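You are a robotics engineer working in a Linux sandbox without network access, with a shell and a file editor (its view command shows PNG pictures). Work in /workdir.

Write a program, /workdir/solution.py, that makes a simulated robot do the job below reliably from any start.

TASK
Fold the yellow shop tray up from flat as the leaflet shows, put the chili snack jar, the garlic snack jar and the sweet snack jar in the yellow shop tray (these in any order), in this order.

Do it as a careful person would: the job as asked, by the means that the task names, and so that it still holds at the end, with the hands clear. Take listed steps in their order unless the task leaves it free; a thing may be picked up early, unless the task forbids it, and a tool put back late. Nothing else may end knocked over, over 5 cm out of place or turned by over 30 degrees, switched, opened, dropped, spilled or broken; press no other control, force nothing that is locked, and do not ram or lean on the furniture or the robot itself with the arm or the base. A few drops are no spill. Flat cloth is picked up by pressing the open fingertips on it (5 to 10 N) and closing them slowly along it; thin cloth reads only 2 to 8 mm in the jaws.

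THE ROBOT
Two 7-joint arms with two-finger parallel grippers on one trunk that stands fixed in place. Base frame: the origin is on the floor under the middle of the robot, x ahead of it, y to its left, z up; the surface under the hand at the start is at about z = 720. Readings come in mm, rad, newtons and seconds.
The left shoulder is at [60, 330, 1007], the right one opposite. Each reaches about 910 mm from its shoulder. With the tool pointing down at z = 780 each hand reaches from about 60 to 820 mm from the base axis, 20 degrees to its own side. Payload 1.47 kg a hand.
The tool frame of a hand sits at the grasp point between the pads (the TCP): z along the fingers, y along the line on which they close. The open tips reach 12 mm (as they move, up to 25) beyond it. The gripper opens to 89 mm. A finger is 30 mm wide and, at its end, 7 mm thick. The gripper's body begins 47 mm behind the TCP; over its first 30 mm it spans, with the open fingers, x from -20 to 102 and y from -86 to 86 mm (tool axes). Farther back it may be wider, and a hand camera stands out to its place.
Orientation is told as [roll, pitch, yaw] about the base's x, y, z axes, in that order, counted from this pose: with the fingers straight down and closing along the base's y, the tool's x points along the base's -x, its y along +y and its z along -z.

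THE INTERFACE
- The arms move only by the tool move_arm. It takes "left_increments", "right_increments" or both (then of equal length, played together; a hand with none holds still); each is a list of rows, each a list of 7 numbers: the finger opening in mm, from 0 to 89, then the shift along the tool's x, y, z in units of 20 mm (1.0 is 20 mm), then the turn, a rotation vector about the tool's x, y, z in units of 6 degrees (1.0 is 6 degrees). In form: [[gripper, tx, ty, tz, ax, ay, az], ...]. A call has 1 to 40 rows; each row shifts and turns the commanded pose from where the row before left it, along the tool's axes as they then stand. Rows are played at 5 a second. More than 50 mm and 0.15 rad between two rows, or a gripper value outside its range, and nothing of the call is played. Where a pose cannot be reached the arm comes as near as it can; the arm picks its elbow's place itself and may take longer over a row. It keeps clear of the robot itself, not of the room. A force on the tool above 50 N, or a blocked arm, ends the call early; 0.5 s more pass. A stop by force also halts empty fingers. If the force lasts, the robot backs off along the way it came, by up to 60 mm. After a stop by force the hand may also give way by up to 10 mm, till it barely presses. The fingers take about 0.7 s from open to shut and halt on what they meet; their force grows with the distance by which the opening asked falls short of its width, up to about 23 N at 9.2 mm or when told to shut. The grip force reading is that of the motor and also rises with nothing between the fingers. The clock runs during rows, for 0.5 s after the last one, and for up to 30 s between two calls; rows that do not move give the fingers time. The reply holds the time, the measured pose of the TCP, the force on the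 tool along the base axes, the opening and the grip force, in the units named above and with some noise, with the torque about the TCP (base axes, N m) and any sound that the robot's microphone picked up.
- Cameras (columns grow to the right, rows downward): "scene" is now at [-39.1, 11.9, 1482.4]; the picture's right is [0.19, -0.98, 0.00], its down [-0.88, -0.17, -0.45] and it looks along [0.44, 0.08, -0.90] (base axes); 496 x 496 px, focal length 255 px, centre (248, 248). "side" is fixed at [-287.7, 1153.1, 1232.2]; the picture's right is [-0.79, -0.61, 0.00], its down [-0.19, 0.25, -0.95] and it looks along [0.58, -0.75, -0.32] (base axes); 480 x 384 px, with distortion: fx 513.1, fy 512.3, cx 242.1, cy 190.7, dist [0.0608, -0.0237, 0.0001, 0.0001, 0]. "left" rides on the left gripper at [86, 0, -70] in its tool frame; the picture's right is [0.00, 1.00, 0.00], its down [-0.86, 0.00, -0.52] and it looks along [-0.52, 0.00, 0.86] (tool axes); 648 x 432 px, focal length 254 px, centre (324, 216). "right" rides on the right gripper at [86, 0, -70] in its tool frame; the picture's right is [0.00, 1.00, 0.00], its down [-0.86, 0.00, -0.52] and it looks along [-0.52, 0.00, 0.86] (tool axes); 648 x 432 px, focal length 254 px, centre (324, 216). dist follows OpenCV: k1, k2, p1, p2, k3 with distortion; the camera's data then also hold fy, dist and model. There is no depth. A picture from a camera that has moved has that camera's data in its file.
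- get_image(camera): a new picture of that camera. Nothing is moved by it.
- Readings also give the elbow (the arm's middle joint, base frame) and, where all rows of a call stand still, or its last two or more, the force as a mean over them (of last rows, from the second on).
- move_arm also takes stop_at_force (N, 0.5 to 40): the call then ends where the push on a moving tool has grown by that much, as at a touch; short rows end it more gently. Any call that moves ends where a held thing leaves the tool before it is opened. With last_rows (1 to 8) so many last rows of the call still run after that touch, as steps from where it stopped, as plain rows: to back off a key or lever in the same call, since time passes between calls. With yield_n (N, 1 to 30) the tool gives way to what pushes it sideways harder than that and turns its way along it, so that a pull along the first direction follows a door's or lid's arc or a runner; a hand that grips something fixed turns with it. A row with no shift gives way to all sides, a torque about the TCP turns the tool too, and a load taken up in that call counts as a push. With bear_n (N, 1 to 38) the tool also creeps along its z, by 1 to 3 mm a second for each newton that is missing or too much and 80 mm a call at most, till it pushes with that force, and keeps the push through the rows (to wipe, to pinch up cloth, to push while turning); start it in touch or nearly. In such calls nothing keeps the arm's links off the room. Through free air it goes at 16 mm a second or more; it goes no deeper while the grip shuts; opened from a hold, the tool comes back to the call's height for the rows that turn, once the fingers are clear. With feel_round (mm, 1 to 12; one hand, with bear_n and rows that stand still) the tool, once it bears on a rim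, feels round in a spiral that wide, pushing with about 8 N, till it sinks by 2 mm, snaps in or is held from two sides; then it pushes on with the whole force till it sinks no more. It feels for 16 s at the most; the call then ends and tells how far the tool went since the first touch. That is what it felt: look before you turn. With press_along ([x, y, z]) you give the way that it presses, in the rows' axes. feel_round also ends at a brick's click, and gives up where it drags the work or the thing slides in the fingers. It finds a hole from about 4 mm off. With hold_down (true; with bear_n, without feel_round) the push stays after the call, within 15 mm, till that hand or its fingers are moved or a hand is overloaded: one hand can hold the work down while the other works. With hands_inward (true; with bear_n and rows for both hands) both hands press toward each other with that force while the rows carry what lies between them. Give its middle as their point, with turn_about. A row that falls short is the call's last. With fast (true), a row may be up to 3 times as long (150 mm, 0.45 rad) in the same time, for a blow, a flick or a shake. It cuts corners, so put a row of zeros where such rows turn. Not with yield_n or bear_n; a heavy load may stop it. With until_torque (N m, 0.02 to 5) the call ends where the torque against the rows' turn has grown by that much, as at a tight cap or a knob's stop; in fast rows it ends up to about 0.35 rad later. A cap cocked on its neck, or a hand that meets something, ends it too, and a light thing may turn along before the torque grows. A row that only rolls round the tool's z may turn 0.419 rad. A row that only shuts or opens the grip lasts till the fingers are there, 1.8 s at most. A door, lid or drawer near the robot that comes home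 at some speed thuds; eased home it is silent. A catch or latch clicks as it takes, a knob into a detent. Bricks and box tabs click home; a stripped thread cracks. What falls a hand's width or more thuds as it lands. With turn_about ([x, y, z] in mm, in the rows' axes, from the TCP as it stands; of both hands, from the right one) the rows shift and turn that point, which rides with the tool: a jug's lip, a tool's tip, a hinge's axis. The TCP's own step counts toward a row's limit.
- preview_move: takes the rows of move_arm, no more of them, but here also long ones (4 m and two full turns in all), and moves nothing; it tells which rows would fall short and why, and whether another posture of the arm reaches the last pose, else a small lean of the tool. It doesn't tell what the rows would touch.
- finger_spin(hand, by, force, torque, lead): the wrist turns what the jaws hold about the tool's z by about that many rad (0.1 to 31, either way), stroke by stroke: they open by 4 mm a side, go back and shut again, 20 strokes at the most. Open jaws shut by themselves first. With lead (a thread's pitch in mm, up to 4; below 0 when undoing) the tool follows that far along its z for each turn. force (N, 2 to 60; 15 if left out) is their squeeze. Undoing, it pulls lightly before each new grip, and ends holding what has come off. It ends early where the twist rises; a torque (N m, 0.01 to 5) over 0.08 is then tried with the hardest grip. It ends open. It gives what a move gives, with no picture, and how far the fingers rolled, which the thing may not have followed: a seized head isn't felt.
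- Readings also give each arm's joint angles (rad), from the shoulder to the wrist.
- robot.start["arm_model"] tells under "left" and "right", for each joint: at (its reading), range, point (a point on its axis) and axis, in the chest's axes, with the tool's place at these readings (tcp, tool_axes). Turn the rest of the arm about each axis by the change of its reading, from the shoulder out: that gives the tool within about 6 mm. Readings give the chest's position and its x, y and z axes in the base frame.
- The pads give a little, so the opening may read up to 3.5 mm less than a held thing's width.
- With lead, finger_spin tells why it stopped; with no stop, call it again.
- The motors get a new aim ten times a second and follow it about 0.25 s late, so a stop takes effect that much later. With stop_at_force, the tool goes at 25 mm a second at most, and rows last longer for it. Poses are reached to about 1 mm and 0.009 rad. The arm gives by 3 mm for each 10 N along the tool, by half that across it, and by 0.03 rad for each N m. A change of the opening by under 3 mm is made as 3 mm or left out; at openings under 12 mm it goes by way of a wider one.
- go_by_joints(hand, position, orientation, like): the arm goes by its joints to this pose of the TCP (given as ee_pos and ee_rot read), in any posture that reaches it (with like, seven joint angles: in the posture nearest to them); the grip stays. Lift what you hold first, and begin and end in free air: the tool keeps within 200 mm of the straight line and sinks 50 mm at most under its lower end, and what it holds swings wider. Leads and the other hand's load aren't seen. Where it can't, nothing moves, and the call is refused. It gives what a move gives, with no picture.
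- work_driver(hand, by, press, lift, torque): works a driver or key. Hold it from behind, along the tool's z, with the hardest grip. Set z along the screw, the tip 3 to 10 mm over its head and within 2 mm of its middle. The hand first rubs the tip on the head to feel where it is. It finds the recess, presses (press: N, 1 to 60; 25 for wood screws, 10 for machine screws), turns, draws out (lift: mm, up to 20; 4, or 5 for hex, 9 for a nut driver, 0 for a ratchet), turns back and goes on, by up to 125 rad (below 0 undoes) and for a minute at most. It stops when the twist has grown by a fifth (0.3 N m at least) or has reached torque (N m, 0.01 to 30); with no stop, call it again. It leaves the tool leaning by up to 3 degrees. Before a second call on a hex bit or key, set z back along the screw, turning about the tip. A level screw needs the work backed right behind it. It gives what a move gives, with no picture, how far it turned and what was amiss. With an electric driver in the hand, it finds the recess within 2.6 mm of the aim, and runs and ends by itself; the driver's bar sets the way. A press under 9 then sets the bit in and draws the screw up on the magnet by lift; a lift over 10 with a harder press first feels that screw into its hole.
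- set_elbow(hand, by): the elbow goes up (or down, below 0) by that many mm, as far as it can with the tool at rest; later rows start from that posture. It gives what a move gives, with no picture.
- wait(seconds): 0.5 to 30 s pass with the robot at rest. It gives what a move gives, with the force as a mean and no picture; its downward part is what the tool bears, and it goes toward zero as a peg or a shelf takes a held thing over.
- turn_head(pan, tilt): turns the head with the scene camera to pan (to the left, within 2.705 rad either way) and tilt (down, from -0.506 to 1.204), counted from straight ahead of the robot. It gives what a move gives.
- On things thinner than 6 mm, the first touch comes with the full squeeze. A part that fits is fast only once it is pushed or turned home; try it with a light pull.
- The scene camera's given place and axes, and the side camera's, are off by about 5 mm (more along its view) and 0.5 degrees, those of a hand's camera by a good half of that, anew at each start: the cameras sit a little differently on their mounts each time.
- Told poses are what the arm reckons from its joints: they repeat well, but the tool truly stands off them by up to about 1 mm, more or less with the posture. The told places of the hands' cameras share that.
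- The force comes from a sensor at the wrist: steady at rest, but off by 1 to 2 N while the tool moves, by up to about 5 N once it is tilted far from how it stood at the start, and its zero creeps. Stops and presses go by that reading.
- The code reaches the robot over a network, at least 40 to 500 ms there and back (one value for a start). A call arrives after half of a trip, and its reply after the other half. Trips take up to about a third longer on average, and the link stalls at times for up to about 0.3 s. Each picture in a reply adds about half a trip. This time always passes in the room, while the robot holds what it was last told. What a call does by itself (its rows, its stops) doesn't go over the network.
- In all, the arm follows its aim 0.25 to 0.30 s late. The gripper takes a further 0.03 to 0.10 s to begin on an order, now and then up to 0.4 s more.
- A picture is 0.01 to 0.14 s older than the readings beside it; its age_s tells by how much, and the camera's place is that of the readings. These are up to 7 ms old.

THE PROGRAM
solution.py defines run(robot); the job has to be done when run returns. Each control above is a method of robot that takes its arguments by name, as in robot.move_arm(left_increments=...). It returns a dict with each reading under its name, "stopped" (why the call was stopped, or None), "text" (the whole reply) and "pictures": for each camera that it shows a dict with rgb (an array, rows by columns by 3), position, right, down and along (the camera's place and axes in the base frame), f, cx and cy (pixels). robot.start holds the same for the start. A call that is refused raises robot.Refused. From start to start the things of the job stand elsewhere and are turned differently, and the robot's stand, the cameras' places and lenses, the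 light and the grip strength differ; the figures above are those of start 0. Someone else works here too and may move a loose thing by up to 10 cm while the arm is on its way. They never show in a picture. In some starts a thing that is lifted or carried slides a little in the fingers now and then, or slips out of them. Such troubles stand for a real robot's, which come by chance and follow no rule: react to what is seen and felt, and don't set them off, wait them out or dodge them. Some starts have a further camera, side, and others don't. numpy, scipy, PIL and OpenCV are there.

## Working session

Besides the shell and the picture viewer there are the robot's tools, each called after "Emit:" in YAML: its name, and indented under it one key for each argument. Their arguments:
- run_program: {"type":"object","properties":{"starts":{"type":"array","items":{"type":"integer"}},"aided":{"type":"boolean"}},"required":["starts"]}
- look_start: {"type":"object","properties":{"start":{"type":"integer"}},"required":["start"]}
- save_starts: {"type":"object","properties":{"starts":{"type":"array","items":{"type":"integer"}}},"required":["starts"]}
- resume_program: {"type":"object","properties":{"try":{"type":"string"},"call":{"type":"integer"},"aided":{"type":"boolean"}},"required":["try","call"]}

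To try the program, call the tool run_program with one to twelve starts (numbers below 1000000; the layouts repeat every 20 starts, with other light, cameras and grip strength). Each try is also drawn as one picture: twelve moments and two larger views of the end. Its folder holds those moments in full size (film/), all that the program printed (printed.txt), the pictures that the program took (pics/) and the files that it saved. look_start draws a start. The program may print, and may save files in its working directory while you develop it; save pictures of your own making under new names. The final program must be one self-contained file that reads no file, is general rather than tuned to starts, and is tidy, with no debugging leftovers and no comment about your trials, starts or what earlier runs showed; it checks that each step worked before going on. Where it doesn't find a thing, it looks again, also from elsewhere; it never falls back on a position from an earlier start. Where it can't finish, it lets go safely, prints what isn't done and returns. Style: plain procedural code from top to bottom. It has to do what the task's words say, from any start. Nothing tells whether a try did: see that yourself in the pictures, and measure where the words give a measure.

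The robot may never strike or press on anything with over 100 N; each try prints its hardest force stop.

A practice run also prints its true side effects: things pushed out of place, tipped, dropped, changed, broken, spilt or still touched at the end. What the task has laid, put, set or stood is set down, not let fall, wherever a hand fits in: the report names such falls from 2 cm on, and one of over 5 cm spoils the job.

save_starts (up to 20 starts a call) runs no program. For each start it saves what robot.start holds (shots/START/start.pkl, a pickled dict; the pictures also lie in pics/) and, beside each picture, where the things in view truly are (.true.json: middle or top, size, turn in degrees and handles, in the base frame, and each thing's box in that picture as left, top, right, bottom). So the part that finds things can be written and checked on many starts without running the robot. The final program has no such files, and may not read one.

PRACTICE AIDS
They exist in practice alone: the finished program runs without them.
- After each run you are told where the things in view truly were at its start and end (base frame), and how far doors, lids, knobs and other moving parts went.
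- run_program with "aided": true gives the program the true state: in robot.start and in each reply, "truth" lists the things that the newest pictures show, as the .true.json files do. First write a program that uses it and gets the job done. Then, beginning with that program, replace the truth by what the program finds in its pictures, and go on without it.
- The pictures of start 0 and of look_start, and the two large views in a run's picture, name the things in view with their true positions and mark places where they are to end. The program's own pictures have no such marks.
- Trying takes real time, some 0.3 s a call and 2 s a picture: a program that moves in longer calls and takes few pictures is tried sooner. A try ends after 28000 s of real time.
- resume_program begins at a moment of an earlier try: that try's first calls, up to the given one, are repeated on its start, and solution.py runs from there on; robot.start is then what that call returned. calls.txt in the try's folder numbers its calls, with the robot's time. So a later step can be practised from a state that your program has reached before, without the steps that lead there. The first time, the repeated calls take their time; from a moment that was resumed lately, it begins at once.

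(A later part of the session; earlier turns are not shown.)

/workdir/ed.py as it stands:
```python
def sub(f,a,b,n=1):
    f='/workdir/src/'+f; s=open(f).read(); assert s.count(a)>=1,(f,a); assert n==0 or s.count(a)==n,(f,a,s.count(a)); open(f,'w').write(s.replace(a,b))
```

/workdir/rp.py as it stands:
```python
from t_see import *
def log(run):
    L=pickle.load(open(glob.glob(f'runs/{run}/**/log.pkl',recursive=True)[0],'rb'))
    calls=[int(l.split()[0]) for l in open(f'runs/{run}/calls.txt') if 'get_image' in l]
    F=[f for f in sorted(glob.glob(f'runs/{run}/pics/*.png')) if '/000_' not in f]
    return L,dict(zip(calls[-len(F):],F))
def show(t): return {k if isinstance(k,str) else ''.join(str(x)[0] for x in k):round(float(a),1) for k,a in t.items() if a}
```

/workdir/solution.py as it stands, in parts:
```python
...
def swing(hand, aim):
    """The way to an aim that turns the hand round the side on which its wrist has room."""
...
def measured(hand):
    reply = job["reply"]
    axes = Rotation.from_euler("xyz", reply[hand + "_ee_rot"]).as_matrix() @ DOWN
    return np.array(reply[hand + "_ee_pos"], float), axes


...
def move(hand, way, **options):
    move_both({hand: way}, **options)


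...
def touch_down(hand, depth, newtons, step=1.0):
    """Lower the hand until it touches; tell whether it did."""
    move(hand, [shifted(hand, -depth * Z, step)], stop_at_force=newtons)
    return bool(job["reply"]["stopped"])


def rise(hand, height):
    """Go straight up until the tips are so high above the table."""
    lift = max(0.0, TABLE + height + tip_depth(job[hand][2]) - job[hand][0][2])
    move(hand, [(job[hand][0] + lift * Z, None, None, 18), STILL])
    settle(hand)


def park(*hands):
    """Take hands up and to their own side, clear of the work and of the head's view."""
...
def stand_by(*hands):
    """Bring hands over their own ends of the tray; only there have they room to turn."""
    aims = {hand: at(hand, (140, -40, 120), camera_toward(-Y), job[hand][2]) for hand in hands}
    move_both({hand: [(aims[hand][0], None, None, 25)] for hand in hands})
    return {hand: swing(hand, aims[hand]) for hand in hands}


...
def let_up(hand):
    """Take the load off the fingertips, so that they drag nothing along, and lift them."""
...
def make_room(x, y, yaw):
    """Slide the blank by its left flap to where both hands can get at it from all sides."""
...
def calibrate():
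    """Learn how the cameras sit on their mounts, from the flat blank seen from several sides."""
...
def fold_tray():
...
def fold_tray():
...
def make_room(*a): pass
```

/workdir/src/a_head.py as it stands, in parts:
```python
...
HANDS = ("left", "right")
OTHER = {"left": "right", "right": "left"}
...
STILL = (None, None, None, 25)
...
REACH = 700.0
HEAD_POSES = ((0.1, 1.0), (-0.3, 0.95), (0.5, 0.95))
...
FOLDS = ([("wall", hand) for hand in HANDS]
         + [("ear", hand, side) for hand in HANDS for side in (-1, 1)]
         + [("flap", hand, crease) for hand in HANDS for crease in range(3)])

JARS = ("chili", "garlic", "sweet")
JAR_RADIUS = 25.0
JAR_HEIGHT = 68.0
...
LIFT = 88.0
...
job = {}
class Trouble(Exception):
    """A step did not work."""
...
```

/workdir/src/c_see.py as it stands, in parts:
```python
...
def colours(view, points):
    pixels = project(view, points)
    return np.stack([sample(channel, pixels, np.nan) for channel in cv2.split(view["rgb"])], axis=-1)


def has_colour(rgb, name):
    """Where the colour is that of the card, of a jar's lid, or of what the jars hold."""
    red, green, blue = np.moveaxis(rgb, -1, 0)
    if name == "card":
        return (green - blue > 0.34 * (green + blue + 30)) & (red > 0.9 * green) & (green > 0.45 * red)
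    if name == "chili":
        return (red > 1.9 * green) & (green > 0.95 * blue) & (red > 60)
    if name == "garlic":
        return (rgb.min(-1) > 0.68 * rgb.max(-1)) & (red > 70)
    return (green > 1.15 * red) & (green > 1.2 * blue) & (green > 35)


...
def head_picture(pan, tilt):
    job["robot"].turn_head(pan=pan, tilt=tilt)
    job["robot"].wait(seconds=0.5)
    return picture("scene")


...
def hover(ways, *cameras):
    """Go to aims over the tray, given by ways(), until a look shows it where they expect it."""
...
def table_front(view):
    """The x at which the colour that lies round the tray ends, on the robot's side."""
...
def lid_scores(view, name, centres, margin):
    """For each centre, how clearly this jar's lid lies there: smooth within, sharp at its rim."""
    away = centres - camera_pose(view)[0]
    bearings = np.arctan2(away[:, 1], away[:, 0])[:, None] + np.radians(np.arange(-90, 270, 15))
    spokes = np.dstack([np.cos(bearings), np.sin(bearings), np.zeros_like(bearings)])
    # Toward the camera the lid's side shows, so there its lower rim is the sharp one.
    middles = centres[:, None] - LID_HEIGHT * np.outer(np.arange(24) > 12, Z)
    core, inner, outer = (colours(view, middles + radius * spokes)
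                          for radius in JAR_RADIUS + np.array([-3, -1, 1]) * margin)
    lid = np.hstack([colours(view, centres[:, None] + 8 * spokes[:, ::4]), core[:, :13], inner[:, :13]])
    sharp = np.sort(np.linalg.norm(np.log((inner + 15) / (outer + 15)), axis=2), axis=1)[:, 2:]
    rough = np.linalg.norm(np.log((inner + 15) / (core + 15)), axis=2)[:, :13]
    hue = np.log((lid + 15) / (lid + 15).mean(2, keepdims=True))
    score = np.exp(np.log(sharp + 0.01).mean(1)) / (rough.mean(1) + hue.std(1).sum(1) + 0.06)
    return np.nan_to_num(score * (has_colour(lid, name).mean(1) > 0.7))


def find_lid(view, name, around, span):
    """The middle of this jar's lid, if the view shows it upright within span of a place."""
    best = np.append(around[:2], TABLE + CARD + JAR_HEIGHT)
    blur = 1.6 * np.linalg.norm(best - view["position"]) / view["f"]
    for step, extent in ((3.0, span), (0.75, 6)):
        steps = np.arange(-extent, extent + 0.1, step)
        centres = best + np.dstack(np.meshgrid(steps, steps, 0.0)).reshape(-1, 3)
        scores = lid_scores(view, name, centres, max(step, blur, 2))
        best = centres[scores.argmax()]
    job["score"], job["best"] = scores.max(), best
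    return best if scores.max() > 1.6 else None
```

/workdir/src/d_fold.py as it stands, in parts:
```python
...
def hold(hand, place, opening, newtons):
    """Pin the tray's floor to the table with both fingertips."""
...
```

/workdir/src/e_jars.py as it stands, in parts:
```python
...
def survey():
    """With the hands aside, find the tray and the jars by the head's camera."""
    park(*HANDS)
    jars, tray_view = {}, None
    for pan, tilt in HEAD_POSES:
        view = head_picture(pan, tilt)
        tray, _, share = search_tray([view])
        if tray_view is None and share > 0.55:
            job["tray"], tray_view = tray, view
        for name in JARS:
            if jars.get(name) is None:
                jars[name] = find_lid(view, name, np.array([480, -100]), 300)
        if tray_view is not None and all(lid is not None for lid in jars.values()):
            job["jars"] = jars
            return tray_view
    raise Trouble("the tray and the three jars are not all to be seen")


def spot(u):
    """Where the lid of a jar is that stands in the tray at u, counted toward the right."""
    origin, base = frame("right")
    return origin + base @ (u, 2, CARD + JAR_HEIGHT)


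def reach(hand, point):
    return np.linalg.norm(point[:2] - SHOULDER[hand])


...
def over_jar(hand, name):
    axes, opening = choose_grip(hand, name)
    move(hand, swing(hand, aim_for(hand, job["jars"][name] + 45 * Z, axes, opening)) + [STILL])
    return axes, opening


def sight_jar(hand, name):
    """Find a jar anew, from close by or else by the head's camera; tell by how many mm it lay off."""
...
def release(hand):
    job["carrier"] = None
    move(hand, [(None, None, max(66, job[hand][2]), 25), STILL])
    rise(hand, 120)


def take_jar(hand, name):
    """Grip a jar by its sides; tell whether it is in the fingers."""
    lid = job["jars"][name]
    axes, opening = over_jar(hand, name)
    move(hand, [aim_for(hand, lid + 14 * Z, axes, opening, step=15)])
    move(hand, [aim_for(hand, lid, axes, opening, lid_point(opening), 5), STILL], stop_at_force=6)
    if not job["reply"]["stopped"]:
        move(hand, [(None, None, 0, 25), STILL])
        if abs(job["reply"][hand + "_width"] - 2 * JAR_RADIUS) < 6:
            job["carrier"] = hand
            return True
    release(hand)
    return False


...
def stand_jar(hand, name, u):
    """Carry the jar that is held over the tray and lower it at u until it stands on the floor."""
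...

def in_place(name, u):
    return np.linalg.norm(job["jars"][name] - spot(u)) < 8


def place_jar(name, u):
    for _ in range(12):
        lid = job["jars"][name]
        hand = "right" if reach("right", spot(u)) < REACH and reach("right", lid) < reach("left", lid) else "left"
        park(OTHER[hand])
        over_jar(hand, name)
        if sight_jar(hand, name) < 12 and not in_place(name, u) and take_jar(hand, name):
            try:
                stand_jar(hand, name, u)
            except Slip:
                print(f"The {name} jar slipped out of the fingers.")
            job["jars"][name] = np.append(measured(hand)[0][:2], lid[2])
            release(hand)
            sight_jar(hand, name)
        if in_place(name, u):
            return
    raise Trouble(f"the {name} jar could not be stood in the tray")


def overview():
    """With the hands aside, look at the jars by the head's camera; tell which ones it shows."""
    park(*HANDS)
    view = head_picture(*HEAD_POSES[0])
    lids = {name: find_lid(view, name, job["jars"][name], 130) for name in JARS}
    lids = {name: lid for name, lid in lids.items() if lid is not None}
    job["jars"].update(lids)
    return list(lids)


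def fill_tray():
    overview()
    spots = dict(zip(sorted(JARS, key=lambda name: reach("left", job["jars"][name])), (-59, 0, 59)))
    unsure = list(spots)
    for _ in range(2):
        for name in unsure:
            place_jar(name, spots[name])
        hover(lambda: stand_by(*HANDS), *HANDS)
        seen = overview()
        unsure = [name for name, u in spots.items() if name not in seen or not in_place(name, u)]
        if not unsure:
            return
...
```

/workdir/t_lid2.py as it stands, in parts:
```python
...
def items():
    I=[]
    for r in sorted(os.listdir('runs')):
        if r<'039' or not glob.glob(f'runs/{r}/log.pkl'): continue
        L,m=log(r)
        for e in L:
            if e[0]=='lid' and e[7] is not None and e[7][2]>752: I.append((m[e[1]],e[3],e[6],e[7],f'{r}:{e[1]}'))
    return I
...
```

```bash
cd /workdir && python3 - <<'E'
from ed import sub
sub('c_see.py','''    """Where the colour is that of the card, of a jar's lid, or of what the jars hold."""''','''    """Where the colour is that of the card, or of this jar's lid."""''')
sub('c_see.py','''(red > 1.9 * green) & (green > 0.95 * blue) & (red > 60)''','''(red > 1.9 * green) & (red > 1.6 * blue) & (red > 40)''')
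sub('c_see.py','''    return np.nan_to_num(score * (has_colour(lid, name).mean(1) > 0.7))
''','''    # The table is red too. It does not show through a jar, and it has more blue than the red lid.
    body = colours(view, centres[:, None] + JAR_RADIUS * spokes[:, 15:22] - 32 * Z)
    score *= 1 - has_colour(body, "chili").mean(1) ** 2
    if name == "chili":
        reds = view["rgb"][has_colour(view["rgb"], name)]
        warmth = np.log(lid + 10) @ (1, 1, -2) - np.median(np.log(reds + 10) @ (1, 1, -2))
        score *= np.clip(warmth.mean(1) / 0.45, 0, 1)
    return np.nan_to_num(score * (has_colour(lid, name).mean(1) > 0.7))
''')
E
time python3 t_lid2.py
```

```text
hand chili 37 true [1.84 2.8  4.8 ] err [0.99 5.35] false [0.27 0.31 0.41]
    low [('041_start18:100', np.float32(1.8)), ('041_start10:37', np.float32(2.4))] hi [('041_start10:22', np.float32(0.4), [588.0, -199.0]), ('041_start13:22', np.float32(0.4), [587.0, -203.0])] wrong [('041_start1:124', np.float32(2.6), 6), ('041_start18:81', np.float32(0.1), 106), ('041_start18:87', np.float32(3.6), 6)]
hand garlic 31 true [ 5.72  6.47 11.33] err [1.63 4.78] false [1.87 2.63 2.83]
    low [('041_start13:43', np.float32(5.7)), ('041_start3:43', np.float32(6.0))] hi [('041_start10:43', np.float32(2.8), [635.0, -127.0]), ('041_start3:43', np.float32(2.8), [636.0, -204.0])] wrong [('041_start1:99', np.float32(9.0), 10)]
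hand sweet 35 true [2.41 3.91 6.11] err [2.18 5.36] false [0.09 0.19 0.29]
    low [('041_start18:115', np.float32(2.4)), ('040_start2:241', np.float32(3.2))] hi [('041_start17:90', np.float32(0.3), [376.0, -244.0]), ('041_start4:77', np.float32(0.3), [376.0, -239.0])] wrong [('041_start5:87', np.float32(6.9), 6)]
head chili 58 true [2.24 2.88 3.79] err [ 6.22 18.89] false [0.96 2.02 3.07]
    low [('041_start1:145', np.float32(2.2)), ('041_start4:137', np.float32(2.5))] hi [('040_start2:4', np.float32(3.1), [638.0, -55.0]), ('039_start2:4', np.float32(2.6), [638.0, -55.0])] wrong []
head garlic 65 true [ 7.44  9.49 14.94] err [ 3.28 13.85] false [3.94 6.27 7.02]
    low [('041_start4:43', np.float32(7.4)), ('041_start4:137', np.float32(7.8))] hi [('041_start18:142', np.float32(7.0), [173.0, 114.0]), ('041_start18:167', np.float32(6.6), [173.0, 114.0])] wrong []
head sweet 33 true [2.2  2.33 3.44] err [ 6.53 16.27] false [0.52 1.02 1.66]
    low [('041_start1:145', np.float32(2.2)), ('041_start13:20', np.float32(2.2))] hi [('041_start3:79', np.float32(1.7), [385.0, -322.0]), ('040_start15:4', np.float32(1.3), [371.0, -244.0])] wrong []
real	1m59.630s
user	3m37.858s
sys	0m14.015s
```

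```bash
cd /workdir && python3 - <<'E'
from ed import sub
sub('a_head.py','''JARS = ("chili", "garlic", "sweet")
''','''# The jars, with the score from which a patch in a picture counts as their lid.
JARS = {"sweet": 1.8, "garlic": 4.5, "chili": 1.3}
SPOTS = (-59, 0, 59)
''')
sub('c_see.py','scores.max() > 1.6','scores.max() > JARS[name]')
sub('e_jars.py','''        for name in JARS:
            if jars.get(name) is None:
                jars[name] = find_lid(view, name, np.array([480, -100]), 300)
        if tray_view is not None and all(lid is not None for lid in jars.values()):
''','''        for name in JARS:
            lid = find_lid(view, name, np.mean(list(jars.values()) or [(480, -100)], axis=0),
                           230 if jars else 300)
            if lid is not None:
                jars[name] = lid
        if tray_view is not None and len(jars) == len(JARS):
''')
s=open('src/e_jars.py').read()
s=s[:s.index('def in_place')]+'''def place_jar(name, u):
    """One go at bringing a jar to its spot. It ends early if the jar is not where it was."""
    lid = job["jars"][name]
    by_right = reach("right", spot(u)) < REACH and reach("right", lid) < reach("left", lid)
    hand = "right" if by_right else "left"
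    park(OTHER[hand])
    over_jar(hand, name)
    if sight_jar(hand, name) < 12 and not stands_at(name, u) and take_jar(hand, name):
        try:
            stand_jar(hand, name, u)
        except Slip:
            print(f"The {name} jar slipped out of the fingers.")
        job["jars"][name] = np.append(measured(hand)[0][:2], lid[2])
        release(hand)
        sight_jar(hand, name)


def stands_at(name, u):
    return np.linalg.norm(job["jars"][name] - spot(u)) < 8


def check_jars():
    """With the hands aside, see by the head's camera whether the jars are where they were."""
    park(*HANDS)
    view = head_picture(*HEAD_POSES[0])
    for name, before in job["jars"].items():
        lid = find_lid(view, name, before, 130)
        if lid is None:
            hand = min(HANDS, key=lambda hand: reach(hand, before))
            over_jar(hand, name)
            sight_jar(hand, name)
            park(hand)
        elif np.linalg.norm(lid - before) > 15:
            job["jars"][name] = lid


def fill_tray():
    """Fill the spots from the left, each with the jar that the left hand reaches best."""
    checked = False
    check_jars()
    for _ in range(24):
        empty = [u for u in SPOTS if not any(stands_at(name, u) for name in JARS)]
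        loose = [name for name in JARS if not any(stands_at(name, u) for u in SPOTS)]
        job["undone"] = [f"the {name} jar is not in the tray" for name in loose]
        if loose:
            place_jar(min(loose, key=lambda name: reach("left", job["jars"][name])), empty[0])
        elif checked:
            return
        else:
            job["undone"] = ["the filled tray is not checked"]
            hover(lambda: stand_by(*HANDS), *HANDS)
            check_jars()
        checked = not loose
    raise Trouble("the jars do not stay in their spots")


# ---------------------------------------------------------------- the job

def let_go():
    """Put a jar that is still held back where it stood, and take the hands off the work."""
    for hand in HANDS:
        try:
            if job["carrier"] == hand:
                rise(hand, LIFT + 32)
                move(hand, swing(hand, job["way_back"]) + [STILL])
                touch_down(hand, LIFT + 10, 3, 3)
                release(hand)
            let_up(hand)
            park(hand)
        except (Trouble, job["robot"].Refused) as trouble:
            job["carrier"] = None
            print(f"The {hand} hand could not be taken clear: {trouble}.")


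def run(robot):
    job.update(robot=robot, reply=robot.start, clicks=0, carrier=None,
               errors={camera: np.zeros(6) for camera in (*HANDS, "scene")},
               tray=dict(dict.fromkeys(FOLDS, 0.0), x=450.0, y=0.0, yaw=-90.0),
               undone=["the tray is not folded", "the jars are not in it"])
    for hand in HANDS:
        job[hand] = measured(hand) + (89,)
    try:
        view = survey()
        beside_jars = np.mean([lid[1] for lid in job["jars"].values()]) + 345
        make_room(max(table_front(view) + 143, 370), beside_jars, -88)
        calibrate()
        fold_tray()
        fill_tray()
        print("Done: the tray is folded and the three jars stand in it.")
    except (Trouble, robot.Refused) as trouble:
        print(f"Not done: {'; '.join(job['undone'])} ({trouble}).")
        let_go()
'''
s=s.replace('''            job["carrier"] = hand
            return True''','''            job.update(carrier=hand, way_back=(job[hand][0] + LIFT * Z, job[hand][1], 0, 18))
            return True''')
open('src/e_jars.py','w').write(s)
E
cat src/[a-e]_*.py src/z_aid.py > solution.py && python3 -m pyflakes solution.py 2>&1 | head; python3 -c "import solution"
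```

```text
python3.13: No module named pyflakes
```

Emit:
run_program:
  starts: [11,0,7,18]
  aided: true

```text
start 11: the program ran to its end; ended at 490 s after 235 calls; force stops 0; side effects: none; picture: runs/042_start11/film.png
truly, at the start (base frame, mm): yellow shop tray middle [340.0, 194.0, 721.0], turned -66.0 degrees; chili snack jar middle [459.0, -94.0, 758.0], turned -75.0 degrees; yellow shop tray inside top [344.0, 196.0, 723.0], turned -66.0 degrees; garlic snack jar middle [374.0, -116.0, 758.0], turned -75.0 degrees; sweet snack jar middle [289.0, -139.0, 758.0], turned -75.0 degrees; yellow shop tray back wall middle [416.0, 228.0, 721.0], turned to -0.0 degrees (shut 90.0, open 0.0); yellow shop tray right back ear middle [468.0, 109.0, 721.0], turned to -0.0 degrees (shut 90.0, open 0.0); yellow shop tray left back ear middle [362.0, 346.0, 721.0], turned to 0.0 degrees (shut 90.0, open 0.0); jar board middle [374.0, -116.0, 726.0], turned -75.0 degrees; shop tray leaflet middle [656.0, 19.0, 853.0], turned -90.0 degrees; yellow shop tray right outer wall middle [395.0, 71.0, 721.0], turned to 0.0 degrees (shut 90.0, open 0.0); wide bowl middle [712.0, 323.0, 761.0], turned 90.0 degrees; yellow shop tray left outer wall middle [285.0, 317.0, 721.0], turned to 0.0 degrees (shut 90.0, open 0.0); yellow shop tray right wall top middle [407.0, 44.0, 721.0], turned to -0.0 degrees (shut 90.0, open 0.0); yellow shop tray right inner wall middle [419.0, 17.0, 721.0], turned to -0.0 degrees (shut 90.0, open 0.0); pastry wrapper middle [712.0, 314.0, 730.0], its own corners [[741.0, 304.0, 732.0], [725.0, 340.0, 728.0], [686.0, 327.0, 726.0], [703.0, 284.0, 730.0]], 100% lying open
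truly, at the end (base frame, mm): yellow shop tray middle [361.0, 226.0, 721.0], turned -87.0 degrees; chili snack jar middle [459.0, -94.0, 758.0], turned -75.0 degrees; yellow shop tray inside top [365.0, 227.0, 723.0], turned -87.0 degrees; garlic snack jar middle [374.0, -116.0, 758.0], turned -75.0 degrees; sweet snack jar middle [289.0, -138.0, 758.0], turned -76.0 degrees; yellow shop tray left wall top middle [354.0, 331.0, 775.0], turned to 81.0 degrees (shut 90.0, open 0.0); yellow shop tray left inner wall middle [355.0, 328.0, 750.0], turned to 98.1 degrees (shut 90.0, open 0.0); yellow shop tray left outer wall middle [354.0, 335.0, 748.0], turned to 89.5 degrees (shut 90.0, open 0.0); yellow shop tray left back ear middle [386.0, 333.0, 747.0], turned to 89.5 degrees (shut 90.0, open 0.0); yellow shop tray left front ear middle [322.0, 329.0, 747.0], turned to 89.5 degrees (shut 90.0, open 0.0); food container middle [460.0, -390.0, 746.0], turned 94.0 degrees; dish cloth middle [281.0, -401.0, 723.0], its own corners [[344.0, -457.0, 721.0], [345.0, -450.0, 723.0], [342.0, -450.0, 724.0], [339.0, -455.0, 725.0]], 27% lying open; yellow shop tray back wall middle [417.0, 230.0, 748.0], turned to 89.3 degrees (shut 90.0, open 0.0); yellow shop tray front wall middle [304.0, 223.0, 748.0], turned to 89.3 degrees (shut 90.0, open 0.0); yellow shop tray right wall top middle [367.0, 121.0, 775.0], turned to 80.9 degrees (shut 90.0, open 0.0); yellow shop tray right inner wall middle [367.0, 125.0, 750.0], turned to 98.2 degrees (shut 90.0, open 0.0)
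truly, parts that move: yellow shop tray back wall turns from 90 (shut) to 0 (open) degrees: -0 at the start, -0 to 136.1 on the way, 89.3 at the end; yellow shop tray right back ear turns from 90 (shut) to 0 (open) degrees: -0 at the start, -3.1 to 161.9 on the way, 89.5 at the end; yellow shop tray left back ear turns from 90 (shut) to 0 (open) degrees: 0 at the start, -3.1 to 162.7 on the way, 89.5 at the end; yellow shop tray right outer wall turns from 90 (shut) to 0 (open) degrees: 0 at the start, 0 to 90.5 on the way, 89.5 at the end; yellow shop tray left outer wall turns from 90 (shut) to 0 (open) degrees: 0 at the start, 0 to 90.5 on the way, 89.5 at the end; yellow shop tray right wall top turns from 90 (shut) to 0 (open) degrees: -0 at the start, -0 to 98.9 on the way, 80.9 at the end; yellow shop tray right inner wall turns from 90 (shut) to 0 (open) degrees: -0 at the start, -0 to 100.5 on the way, 98.2 at the end; yellow shop tray left wall top turns from 90 (shut) to 0 (open) degrees: -0 at the start, -0 to 99.1 on the way, 81 at the end
Not done: the sweet jar is not in the tray; the garlic jar is not in the tray; the chili jar is not in the tray (a place is out of reach, approached as far as the arm can: row 15 (row 15: the arm would meet the other arm; short by 13.0 mm).
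END 235 489.8 4

start 0: the program ran to its end; ended at 399 s after 181 calls; force stops 0; side effects: none; picture: runs/042_start0/film.png
truly, at the start (base frame, mm): yellow shop tray middle [414.0, 271.0, 721.0], turned -118.0 degrees; chili snack jar middle [506.0, -27.0, 758.0], turned -76.0 degrees; yellow shop tray inside top [418.0, 269.0, 723.0], turned -118.0 degrees; garlic snack jar middle [421.0, -49.0, 758.0], turned -76.0 degrees; sweet snack jar middle [336.0, -70.0, 758.0], turned -76.0 degrees; jar board middle [421.0, -49.0, 726.0], turned -76.0 degrees; yellow shop tray left back ear middle [548.0, 346.0, 721.0], turned to 0.0 degrees (shut 90.0, open 0.0); yellow shop tray left outer wall middle [478.0, 390.0, 721.0], turned to 0.0 degrees (shut 90.0, open 0.0); yellow shop tray left wall top middle [492.0, 416.0, 721.0], turned to -0.0 degrees (shut 90.0, open 0.0); yellow shop tray left inner wall middle [506.0, 442.0, 721.0], turned to -0.0 degrees (shut 90.0, open 0.0); wide bowl middle [762.0, 373.0, 761.0], turned 90.0 degrees; yellow shop tray back wall middle [488.0, 231.0, 721.0], turned to -0.0 degrees (shut 90.0, open 0.0); yellow shop tray left front ear middle [404.0, 423.0, 721.0], turned to -0.0 degrees (shut 90.0, open 0.0); pastry wrapper middle [762.0, 364.0, 730.0], its own corners [[791.0, 354.0, 732.0], [775.0, 390.0, 728.0], [736.0, 377.0, 726.0], [753.0, 334.0, 730.0]], 100% lying open; yellow shop tray right back ear middle [425.0, 118.0, 721.0], turned to -0.0 degrees (shut 90.0, open 0.0); pastry wrapper middle [766.0, 353.0, 729.0], its own corners [[794.0, 336.0, 735.0], [787.0, 375.0, 728.0], [739.0, 369.0, 725.0], [743.0, 331.0, 729.0]], 100% lying open
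truly, at the end (base frame, mm): yellow shop tray middle [355.0, 442.0, 721.0], turned -84.0 degrees; chili snack jar middle [506.0, -27.0, 758.0], turned -76.0 degrees; yellow shop tray inside top [359.0, 442.0, 723.0], turned -84.0 degrees; garlic snack jar middle [421.0, -49.0, 758.0], turned -76.0 degrees; sweet snack jar middle [336.0, -70.0, 758.0], turned -76.0 degrees; yellow shop tray right inner wall middle [373.0, 268.0, 776.0], turned to 0.8 degrees (shut 90.0, open 0.0); yellow shop tray right back ear middle [401.0, 342.0, 750.0], turned to 91.8 degrees (shut 90.0, open 0.0); yellow shop tray right wall top middle [370.0, 290.0, 757.0], turned to 1.5 degrees (shut 90.0, open 0.0); yellow shop tray right front ear middle [330.0, 334.0, 750.0], turned to 91.1 degrees (shut 90.0, open 0.0); yellow shop tray right outer wall middle [368.0, 314.0, 738.0], turned to 38.7 degrees (shut 90.0, open 0.0); yellow shop tray back wall middle [415.0, 448.0, 748.0], turned to 81.4 degrees (shut 90.0, open 0.0); yellow shop tray front wall middle [294.0, 436.0, 748.0], turned to 80.9 degrees (shut 90.0, open 0.0); dish cloth middle [331.0, -351.0, 723.0], its own corners [[394.0, -407.0, 721.0], [395.0, -400.0, 723.0], [392.0, -400.0, 724.0], [389.0, -405.0, 725.0]], 27% lying open; food container middle [510.0, -340.0, 746.0], turned 94.0 degrees; yellow shop tray left front ear middle [308.0, 542.0, 750.0], turned to 92.2 degrees (shut 90.0, open 0.0); yellow shop tray left back ear middle [379.0, 552.0, 750.0], turned to 85.2 degrees (shut 90.0, open 0.0)
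truly, parts that move: yellow shop tray left back ear turns from 90 (shut) to 0 (open) degrees: 0 at the start, -4.1 to 163.5 on the way, 85.2 at the end; yellow shop tray left outer wall turns from 90 (shut) to 0 (open) degrees: 0 at the start, 0 to 0.4 on the way, 0.1 at the end; yellow shop tray left wall top turns from 90 (shut) to 0 (open) degrees: -0 at the start, -0 to -0 on the way, 0 at the end; yellow shop tray left inner wall turns from 90 (shut) to 0 (open) degrees: -0 at the start, -0 to -0 on the way, -0 at the end; yellow shop tray back wall turns from 90 (shut) to 0 (open) degrees: -0 at the start, -0 to 136.6 on the way, 81.4 at the end; yellow shop tray left front ear turns from 90 (shut) to 0 (open) degrees: -0 at the start, -2.7 to 162.8 on the way, 92.2 at the end; yellow shop tray right back ear turns from 90 (shut) to 0 (open) degrees: -0 at the start, -4.1 to 162.5 on the way, 91.8 at the end; yellow shop tray front wall turns from 90 (shut) to 0 (open) degrees: -0 at the start, -0 to 135.8 on the way, 80.9 at the end
Not done: the tray is not folded; the jars are not in it (the tabs of an end wall do not click in).
END 181 398.4 0

start 7: the program ran to its end; ended at 551 s after 281 calls; force stops 0; side effects: none; picture: runs/042_start7/film.png
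truly, at the start (base frame, mm): yellow shop tray middle [604.0, 169.0, 721.0], turned -96.0 degrees; chili snack jar middle [659.0, -127.0, 758.0], turned -86.0 degrees; yellow shop tray inside top [608.0, 168.0, 723.0], turned -96.0 degrees; garlic snack jar middle [572.0, -133.0, 758.0], turned -86.0 degrees; sweet snack jar middle [484.0, -140.0, 758.0], turned -86.0 degrees; jar board middle [572.0, -133.0, 726.0], turned -86.0 degrees; yellow shop tray front wall middle [521.0, 178.0, 721.0], turned to -0.0 degrees (shut 90.0, open 0.0); food container middle [660.0, -440.0, 746.0], turned 94.0 degrees; yellow shop tray right front ear middle [509.0, 49.0, 721.0], turned to 0.0 degrees (shut 90.0, open 0.0); dish cloth middle [481.0, -451.0, 723.0], its own corners [[544.0, -507.0, 721.0], [545.0, -500.0, 723.0], [542.0, -500.0, 724.0], [539.0, -505.0, 725.0]], 27% lying open; yellow shop tray left front ear middle [537.0, 306.0, 721.0], turned to -0.0 degrees (shut 90.0, open 0.0); yellow shop tray right inner wall middle [583.0, -24.0, 721.0], turned to -0.0 degrees (shut 90.0, open 0.0); yellow shop tray right outer wall middle [589.0, 34.0, 721.0], turned to 0.0 degrees (shut 90.0, open 0.0); yellow shop tray right wall top middle [586.0, 5.0, 721.0], turned to -0.0 degrees (shut 90.0, open 0.0); yellow shop tray left outer wall middle [619.0, 303.0, 721.0], turned to 0.0 degrees (shut 90.0, open 0.0); yellow shop tray left wall top middle [622.0, 332.0, 721.0], turned to -0.0 degrees (shut 90.0, open 0.0)
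truly, at the end (base frame, mm): yellow shop tray middle [522.0, 212.0, 721.0], turned -87.0 degrees; chili snack jar middle [527.0, 152.0, 757.0], turned -157.0 degrees; yellow shop tray inside top [526.0, 213.0, 723.0], turned -87.0 degrees; garlic snack jar middle [523.0, 210.0, 757.0], turned -6.0 degrees; sweet snack jar middle [519.0, 270.0, 757.0], turned -7.0 degrees; yellow shop tray left wall top middle [516.0, 317.0, 775.0], turned to 81.5 degrees (shut 90.0, open 0.0); yellow shop tray left front ear middle [484.0, 315.0, 747.0], turned to 89.5 degrees (shut 90.0, open 0.0); yellow shop tray left outer wall middle [515.0, 321.0, 748.0], turned to 89.5 degrees (shut 90.0, open 0.0); yellow shop tray left inner wall middle [516.0, 314.0, 749.0], turned to 97.6 degrees (shut 90.0, open 0.0); yellow shop tray front wall middle [465.0, 209.0, 748.0], turned to 89.4 degrees (shut 90.0, open 0.0); dish cloth middle [481.0, -451.0, 723.0], its own corners [[544.0, -507.0, 721.0], [545.0, -500.0, 723.0], [542.0, -500.0, 724.0], [539.0, -505.0, 725.0]], 27% lying open; yellow shop tray left back ear middle [548.0, 319.0, 747.0], turned to 89.5 degrees (shut 90.0, open 0.0); yellow shop tray back wall middle [579.0, 216.0, 748.0], turned to 89.4 degrees (shut 90.0, open 0.0); yellow shop tray right wall top middle [528.0, 107.0, 775.0], turned to 80.9 degrees (shut 90.0, open 0.0); yellow shop tray right front ear middle [496.0, 105.0, 747.0], turned to 89.5 degrees (shut 90.0, open 0.0); yellow shop tray right inner wall middle [528.0, 111.0, 750.0], turned to 98.3 degrees (shut 90.0, open 0.0)
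truly, parts that move: yellow shop tray front wall turns from 90 (shut) to 0 (open) degrees: -0 at the start, -0 to 135.9 on the way, 89.4 at the end; yellow shop tray right front ear turns from 90 (shut) to 0 (open) degrees: 0 at the start, -2.9 to 162.9 on the way, 89.5 at the end; yellow shop tray left front ear turns from 90 (shut) to 0 (open) degrees: -0 at the start, -2.9 to 164.6 on the way, 89.5 at the end; yellow shop tray right inner wall turns from 90 (shut) to 0 (open) degrees: -0 at the start, -0 to 102.8 on the way, 98.3 at the end; yellow shop tray right outer wall turns from 90 (shut) to 0 (open) degrees: 0 at the start, 0 to 90.5 on the way, 89.5 at the end; yellow shop tray right wall top turns from 90 (shut) to 0 (open) degrees: -0 at the start, -0 to 98.4 on the way, 80.9 at the end; yellow shop tray left outer wall turns from 90 (shut) to 0 (open) degrees: 0 at the start, 0 to 90.5 on the way, 89.5 at the end; yellow shop tray left wall top turns from 90 (shut) to 0 (open) degrees: -0 at the start, -0 to 99.4 on the way, 81.5 at the end
Done: the tray is folded and the three jars stand in it.
END 281 550.6 4

start 18: the program ran to its end; ended at 579 s after 284 calls; force stops 0; side effects: none; picture: runs/042_start18/film.png
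truly, at the start (base frame, mm): yellow shop tray middle [449.0, 115.0, 721.0], turned -120.0 degrees; chili snack jar middle [505.0, -214.0, 758.0], turned -90.0 degrees; yellow shop tray inside top [452.0, 113.0, 723.0], turned -120.0 degrees; garlic snack jar middle [417.0, -214.0, 758.0], turned -90.0 degrees; sweet snack jar middle [329.0, -214.0, 758.0], turned -90.0 degrees; yellow shop tray left back ear middle [584.0, 187.0, 721.0], turned to 0.0 degrees (shut 90.0, open 0.0); yellow shop tray left outer wall middle [516.0, 232.0, 721.0], turned to 0.0 degrees (shut 90.0, open 0.0); yellow shop tray left wall top middle [531.0, 258.0, 721.0], turned to -0.0 degrees (shut 90.0, open 0.0); yellow shop tray back wall middle [521.0, 74.0, 721.0], turned to -0.0 degrees (shut 90.0, open 0.0); yellow shop tray left inner wall middle [546.0, 284.0, 721.0], turned to -0.0 degrees (shut 90.0, open 0.0); jar board middle [417.0, -214.0, 726.0], turned -90.0 degrees; yellow shop tray left front ear middle [443.0, 269.0, 721.0], turned to -0.0 degrees (shut 90.0, open 0.0); wide bowl middle [762.0, 223.0, 761.0], turned 90.0 degrees; yellow shop tray front wall middle [377.0, 157.0, 721.0], turned to -0.0 degrees (shut 90.0, open 0.0); pastry wrapper middle [762.0, 215.0, 730.0], its own corners [[791.0, 204.0, 732.0], [775.0, 240.0, 728.0], [736.0, 228.0, 726.0], [753.0, 184.0, 730.0]], 100% lying open; pastry wrapper middle [766.0, 203.0, 729.0], its own corners [[794.0, 186.0, 735.0], [787.0, 225.0, 728.0], [738.0, 219.0, 725.0], [742.0, 182.0, 729.0]], 100% lying open
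truly, at the end (base frame, mm): yellow shop tray middle [366.0, 121.0, 721.0], turned -87.0 degrees; chili snack jar middle [371.0, 57.0, 757.0], turned -161.0 degrees; yellow shop tray inside top [370.0, 121.0, 723.0], turned -87.0 degrees; garlic snack jar middle [369.0, 115.0, 757.0], turned -162.0 degrees; sweet snack jar middle [365.0, 176.0, 757.0], turned -162.0 degrees; yellow shop tray left wall top middle [360.0, 226.0, 775.0], turned to 82.9 degrees (shut 90.0, open 0.0); yellow shop tray left outer wall middle [360.0, 229.0, 748.0], turned to 89.5 degrees (shut 90.0, open 0.0); yellow shop tray left inner wall middle [360.0, 222.0, 749.0], turned to 96.3 degrees (shut 90.0, open 0.0); yellow shop tray left back ear middle [392.0, 228.0, 747.0], turned to 89.5 degrees (shut 90.0, open 0.0); yellow shop tray left front ear middle [328.0, 224.0, 747.0], turned to 89.5 degrees (shut 90.0, open 0.0); dish cloth middle [331.0, -501.0, 723.0], its own corners [[394.0, -557.0, 721.0], [395.0, -550.0, 723.0], [392.0, -550.0, 724.0], [389.0, -555.0, 725.0]], 27% lying open; jar board middle [417.0, -214.0, 726.0], turned -90.0 degrees; food container middle [510.0, -490.0, 746.0], turned 94.0 degrees; yellow shop tray back wall middle [423.0, 124.0, 748.0], turned to 89.4 degrees (shut 90.0, open 0.0); yellow shop tray front wall middle [310.0, 117.0, 748.0], turned to 89.4 degrees (shut 90.0, open 0.0); yellow shop tray right wall top middle [373.0, 16.0, 775.0], turned to 82.0 degrees (shut 90.0, open 0.0)
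truly, parts that move: yellow shop tray left back ear turns from 90 (shut) to 0 (open) degrees: 0 at the start, -3.6 to 163 on the way, 89.5 at the end; yellow shop tray left outer wall turns from 90 (shut) to 0 (open) degrees: 0 at the start, 0 to 90.5 on the way, 89.5 at the end; yellow shop tray left wall top turns from 90 (shut) to 0 (open) degrees: -0 at the start, -0.1 to 99.2 on the way, 82.9 at the end; yellow shop tray back wall turns from 90 (shut) to 0 (open) degrees: -0 at the start, -0 to 136.3 on the way, 89.4 at the end; yellow shop tray left inner wall turns from 90 (shut) to 0 (open) degrees: -0 at the start, -0 to 100.9 on the way, 96.3 at the end; yellow shop tray left front ear turns from 90 (shut) to 0 (open) degrees: -0 at the start, -1.1 to 164.2 on the way, 89.5 at the end; yellow shop tray front wall turns from 90 (shut) to 0 (open) degrees: -0 at the start, -0 to 134.8 on the way, 89.4 at the end; yellow shop tray right inner wall turns from 90 (shut) to 0 (open) degrees: -0 at the start, -0 to 100.9 on the way, 97.1 at the end
Done: the tray is folded and the three jars stand in it.
END 284 578.3 4
```

```bash
cd /workdir; sed -n '/STEP.*brace/,$p' runs/042_start0/trace.txt | cut -c1-200; echo; sed -n '/STEP.*brace/,/lock_flap/p' runs/042_start7/trace.txt | cut -c1-200;  sed -n '/STEP.*brace/,/lock_flap/p' runs/042_start11/trace.txt | cut -c1-200; echo; tail -16 runs/042_start11/trace.txt | cut -c1-260
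```

```text
STEP 145 315.2 brace ('left',)
   m 146 316.5 brace>stand_by l [140.1 -40.5 120.6] F[0.4 0.4 0.2] g30 s39 
   m 147 317.9 brace l [140.2 -40.6 120.6] F[0.2 0.2 0.3] g30 s39 
   m 148 321.3 brace>hover l [104.9  -0.  100.7] F[0.3 0.1 0.2] g88 s21 
FIT 150 brace>hover>look>after_fit lr 0.80 [375.5 282.4 -85. ] err [ 2.5 -0.2 -0.8] wL 78/77 wR 75/78 eL-1 91/84 eL1 91/92 eR-1 86/91 eR1 94 fR0 32/31
   m 151 326.5 brace l [105.1  -0.4  52.7] F[ 0.5 -0.5  2.7] g72 s15 
STEP 151 326.5 close_end ('right',)
   m 152 335.3 close_end>roll_flap r [144.4   0.2  96.6] F[0.5 0.2 0.2] g0 s21 
   m 153 338.3 close_end>roll_flap r [148.1   0.4  97.2] F[0.4 0.2 0. ] g54 s27 
   m 154 341.6 close_end>roll_flap r [100.8   0.4  65.5] F[-0.3  0.4 -0.1] g54 s31 
   m 155 345.4 close_end>roll_flap r [91.2  0.5 15. ] F[-0.4  0.4  0.4] g40 s32 
   m 156 347.2 close_end>roll_flap r [98.1  0.1  8.6] F[-0.3  0.3 -0.3] g23 s31 
   m 157 349.1 close_end>roll_flap r [101.6  -0.1   8.1] F[-0.5  0.3 -0.1] g15 s31 
   m 158 351.7 close_end>lock_flap r [104.   -0.    9.7] F[-0.4  0.3 -0.4] g30 s31 
   m 159 353.5 close_end>lock_flap>rise r [104.5   0.7  75.5] F[-0.4  0.1 -0.1] g30 s30 
   m 160 355.4 close_end>lock_flap r [101.    0.   60.7] F[-0.4  0.4  0. ] g0 s30 
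   m 161 357.7 close_end>lock_flap>touch_down r [100.9  -0.1  48.4] F[-0.3  0.3 -0.3] g0 s30 
   m 162 359.1 close_end>lock_flap>rise r [101.1  -0.6  74.9] F[-0.2  0.3 -0.2] g0 s30 
   m 163 360.2 close_end>lock_flap r [101.5   0.4  74.8] F[-0.4  0.4 -0.5] g36 s30 
   m 164 364.2 close_end>lock_flap r [104.5   0.    7.7] F[-0.2  0.5 -0.1] g30 s31 
   m 165 365.9 close_end>lock_flap>rise r [104.    0.5  75. ] F[-0.3  0.2 -0.1] g30 s30 
   m 166 367.7 close_end>lock_flap r [102.5  -0.6  60.8] F[-0.4 -0.1 -0.1] g0 s30 
   m 167 370.0 close_end>lock_flap>touch_down r [102.8  -0.7  48.6] F[-0.1  0.2  0.4] g0 s30 
   m 168 371.4 close_end>lock_flap>rise r [102.9  -0.1  75.1] F[-0.2  0.5 -0.5] g0 s30 
   m 169 372.5 close_end>lock_flap r [101.6   0.3  75. ] F[-0.2  0.1 -0.5] g36 s30 
   m 170 376.5 close_end>lock_flap r [104.6   0.3   8.1] F[-0.4  0.4  0.1] g30 s31 
   m 171 378.3 close_end>lock_flap>rise r [104.7  -0.1  74.9] F[-0.1  0.3 -0.4] g30 s29 
   m 172 380.2 close_end>lock_flap r [99.5  0.4 60.8] F[-0.2  0.  -0.2] g0 s30 
   m 173 382.5 close_end>lock_flap>touch_down r [98.8  0.2 48.5] F[-0.2  0.2  0. ] g0 s30 
   m 174 383.9 close_end>lock_flap>rise r [99.3  0.3 74.7] F[-0.1  0.1 -0.1] g0 s30 
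   m 175 385.0 close_end>lock_flap r [101.9  -0.3  74.6] F[-0.2  0.4 -0.1] g36 s29 
Not done: the tray is not folded; the jars are not in it (the tabs of an end wall do not click in).
   m 176 386.6 let_go>let_up l [105.1  -0.4  61.2] F[ 0.1  0.3 -0.1] g72 s16 
   m 177 388.2 let_go>let_up>rise l [105.2  -0.7  99.2] F[0.3 0.3 0. ] g72 s22 
   m 178 390.5 let_go>park l [ 80.7  -0.8 252.5] F[ 0.4  0.1 -0.1] g72 s30 
   m 179 392.1 let_go>let_up r [101.9  -0.7  84. ] F[ 0.   0.4 -0.3] g36 s29 
   m 180 393.2 let_go>let_up>rise r [102.4  -0.   99.9] F[-0.2  0.3 -0.1] g36 s29 
   m 181 398.4 let_go>park r [642.4 -62.3 244.4] F[-0.4  0.2 -0.4] g36 s20 
END 181 398.4 0

STEP 161 304.8 brace ('left',)
   m 162 306.0 brace>stand_by l [140.4 -39.9 120. ] F[-0.3  0.4 -0.2] g30 s37 
   m 163 307.2 brace l [140.9 -40.  120. ] F[-0.3  0.4 -0.3] g30 s37 
   m 164 310.4 brace>hover l [105.1   0.2 100.3] F[ 0.   0.4 -0.1] g88 s18 
FIT 166 brace>hover>look>after_fit lr 0.72 [523.3 212.9 -86. ] err [-0.7 -1.1 -0.2] wL 77/77 wR 78/78 eL-1 89/85 eL1 94/93 eR-1 91/91 eR1 92 fR0 31/29
   m 167 315.0 brace l [105.5  -0.3  52.5] F[-0.2  0.2  2.4] g72 s23 
STEP 167 315.0 close_end ('right',)
   m 168 323.6 close_end>roll_flap r [144.3   0.5  95.1] F[ 0.9 -0.4 -0.1] g0 s19 
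   m 169 326.4 close_end>roll_flap r [148.5   0.2  95.3] F[-0.  -0.3 -0.1] g54 s26 
   m 170 329.6 close_end>roll_flap r [100.7   0.4  64.6] F[ 0.5 -0.3  2. ] g54 s28 
   m 171 333.4 close_end>roll_flap r [90.5 -0.1 14.1] F[-0.9 -0.2  2. ] g40 s29 
   m 172 334.9 close_end>roll_flap r [97.5  1.1  7.6] F[-1.2  0.1  2.5] g24 s29 
   m 173 338.1 close_end>roll_flap r [101.8  -0.1   7.6] F[-2.5 -0.  -0.3] g16 s29 
   m 174 340.6 close_end>lock_flap r [105.    0.2   9. ] F[-0.3  0.1 -0.1] g30 s29 
STEP 148 301.5 brace ('left',)
   m 149 302.8 brace>stand_by l [139.8 -39.6 119.7] F[-0.2  0.7 -0.2] g30 s46 
   m 150 304.0 brace l [139.8 -39.7 119.7] F[-0.5  0.7  0. ] g30 s46 
   m 151 307.3 brace>hover l [104.5  -0.1  99.5] F[-0.2  0.4  0. ] g88 s26 
FIT 153 brace>hover>look>after_fit lr 0.76 [363.1 227.4 -86.4] err [-0.1 -0.  -0.1] wL 77/77 wR 78/78 eL-1 89/84 eL1 92/92 eR-1 96/91 eR1 92 fR0 30/28 fR1 0/4
   m 154 312.2 brace l [104.5  -1.2  51.8] F[-0.1  0.7  3.7] g70 s20 
STEP 154 312.2 close_end ('right',)
   m 155 320.9 close_end>roll_flap r [144.3  -0.6  96.2] F[ 0.4 -0.6  0. ] g0 s17 
   m 156 323.7 close_end>roll_flap r [148.1   0.   96.9] F[ 0.4 -0.1 -0.4] g54 s22 
   m 157 327.0 close_end>roll_flap r [100.3   0.4  65.8] F[ 0.6 -0.   1.9] g54 s27 
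   m 158 330.7 close_end>roll_flap r [90.8  0.4 15.2] F[-0.9 -0.   1.5] g40 s29 
   m 159 332.3 close_end>roll_flap r [97.6  0.7  8.9] F[-2.7  0.1  0.7] g26 s29 
   m 160 334.8 close_end>roll_flap r [101.8  -0.1   8.7] F[-0.6 -0.4 -0.1] g15 s28 
NOTE 160 close_end>roll_flap ['stopped in row 6 (right hand): the held thing left the tool; the commanded pose is now the measured one']
   m 161 336.2 close_end>roll_flap r [102.8  -0.    7.6] F[-0.9 -0.1 -0.6] g15 s28 
   m 162 338.7 close_end>lock_flap r [105.   -0.3   9.1] F[-0.4 -0.2  0. ] g30 s28 

   m 223 461.3 fill_tray>place_jar>stand_jar>hover r [160.4   1.4 120.7] F[-1.2 -0.4 -1.1] g49 s3 
FIT 224 fill_tray>place_jar>stand_jar>hover>look>after_fit r 0.74 [361.1 224.6 -86.7] err [ 0.5 -1.8 -0.2] wL 89/89 wR 89/89 eL-1 88 eL1 88 eR-1 88/90 eR1 88/90 fL0 91/90 fL1 86/81 fL2 88/98 fR0 91/90 fR1 87/81 fR2 88/98
   m 225 465.3 fill_tray>place_jar>stand_jar r [-46.6   0.8 120.7] F[-0.5  0.  -0.8] g49 s10 CLOSE -17
NOTE 225 fill_tray>place_jar>stand_jar ['right hand out of reach, approached as far as the arm can: row 15 (row 15: the arm would meet the other arm; short by 13.0 mm and 0.0 rad)']
Not done: the sweet jar is not in the tray; the garlic jar is not in the tray; the chili jar is not in the tray (a place is out of reach, approached as far as the arm can: row 15 (row 15: the arm would meet the other arm; short by 13.0 mm).
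   m 226 466.8 let_go>let_up l [137.8 -17.3 254.8] F[-0.2  0.3  0.1] g0 s44 CLOSE -14
   m 227 467.8 let_go>let_up>rise l [137.8 -17.2 254.7] F[-0.2  0.3  0. ] g0 s44 CLOSE -14
   m 228 468.9 let_go>rise r [-46.7   0.4 121.8] F[-0.9  0.1 -0.8] g49 s10 CLOSE -15
   m 229 474.5 let_go r [357.9 -93.4 119.2] F[-0.9 -0.1 -1.2] g49 s-3 
   m 230 481.3 let_go>touch_down r [357.7 -92.9  33.6] F[-0.2 -0.5 -0.1] g49 s-1 
   m 231 482.5 let_go>release r [357.6 -92.9  36.8] F[-0.5 -0.1 -0.8] g66 s-1 
   m 232 484.4 let_go>release>rise r [358.  -92.9 119.5] F[-0.1  0.  -0.3] g66 s-3 
   m 233 485.8 let_go>let_up r [357.5 -92.9 129.1] F[-0.3 -0.4 -0.6] g66 s-3 
   m 234 486.9 let_go>let_up>rise r [357.6 -93.1 128.8] F[-0.6 -0.2 -0.4] g66 s-3 
   m 235 489.8 let_go>park r [587.8 -25.  251.5] F[-0.8  0.  -0.7] g66 s14 
END 235 489.8 4
```

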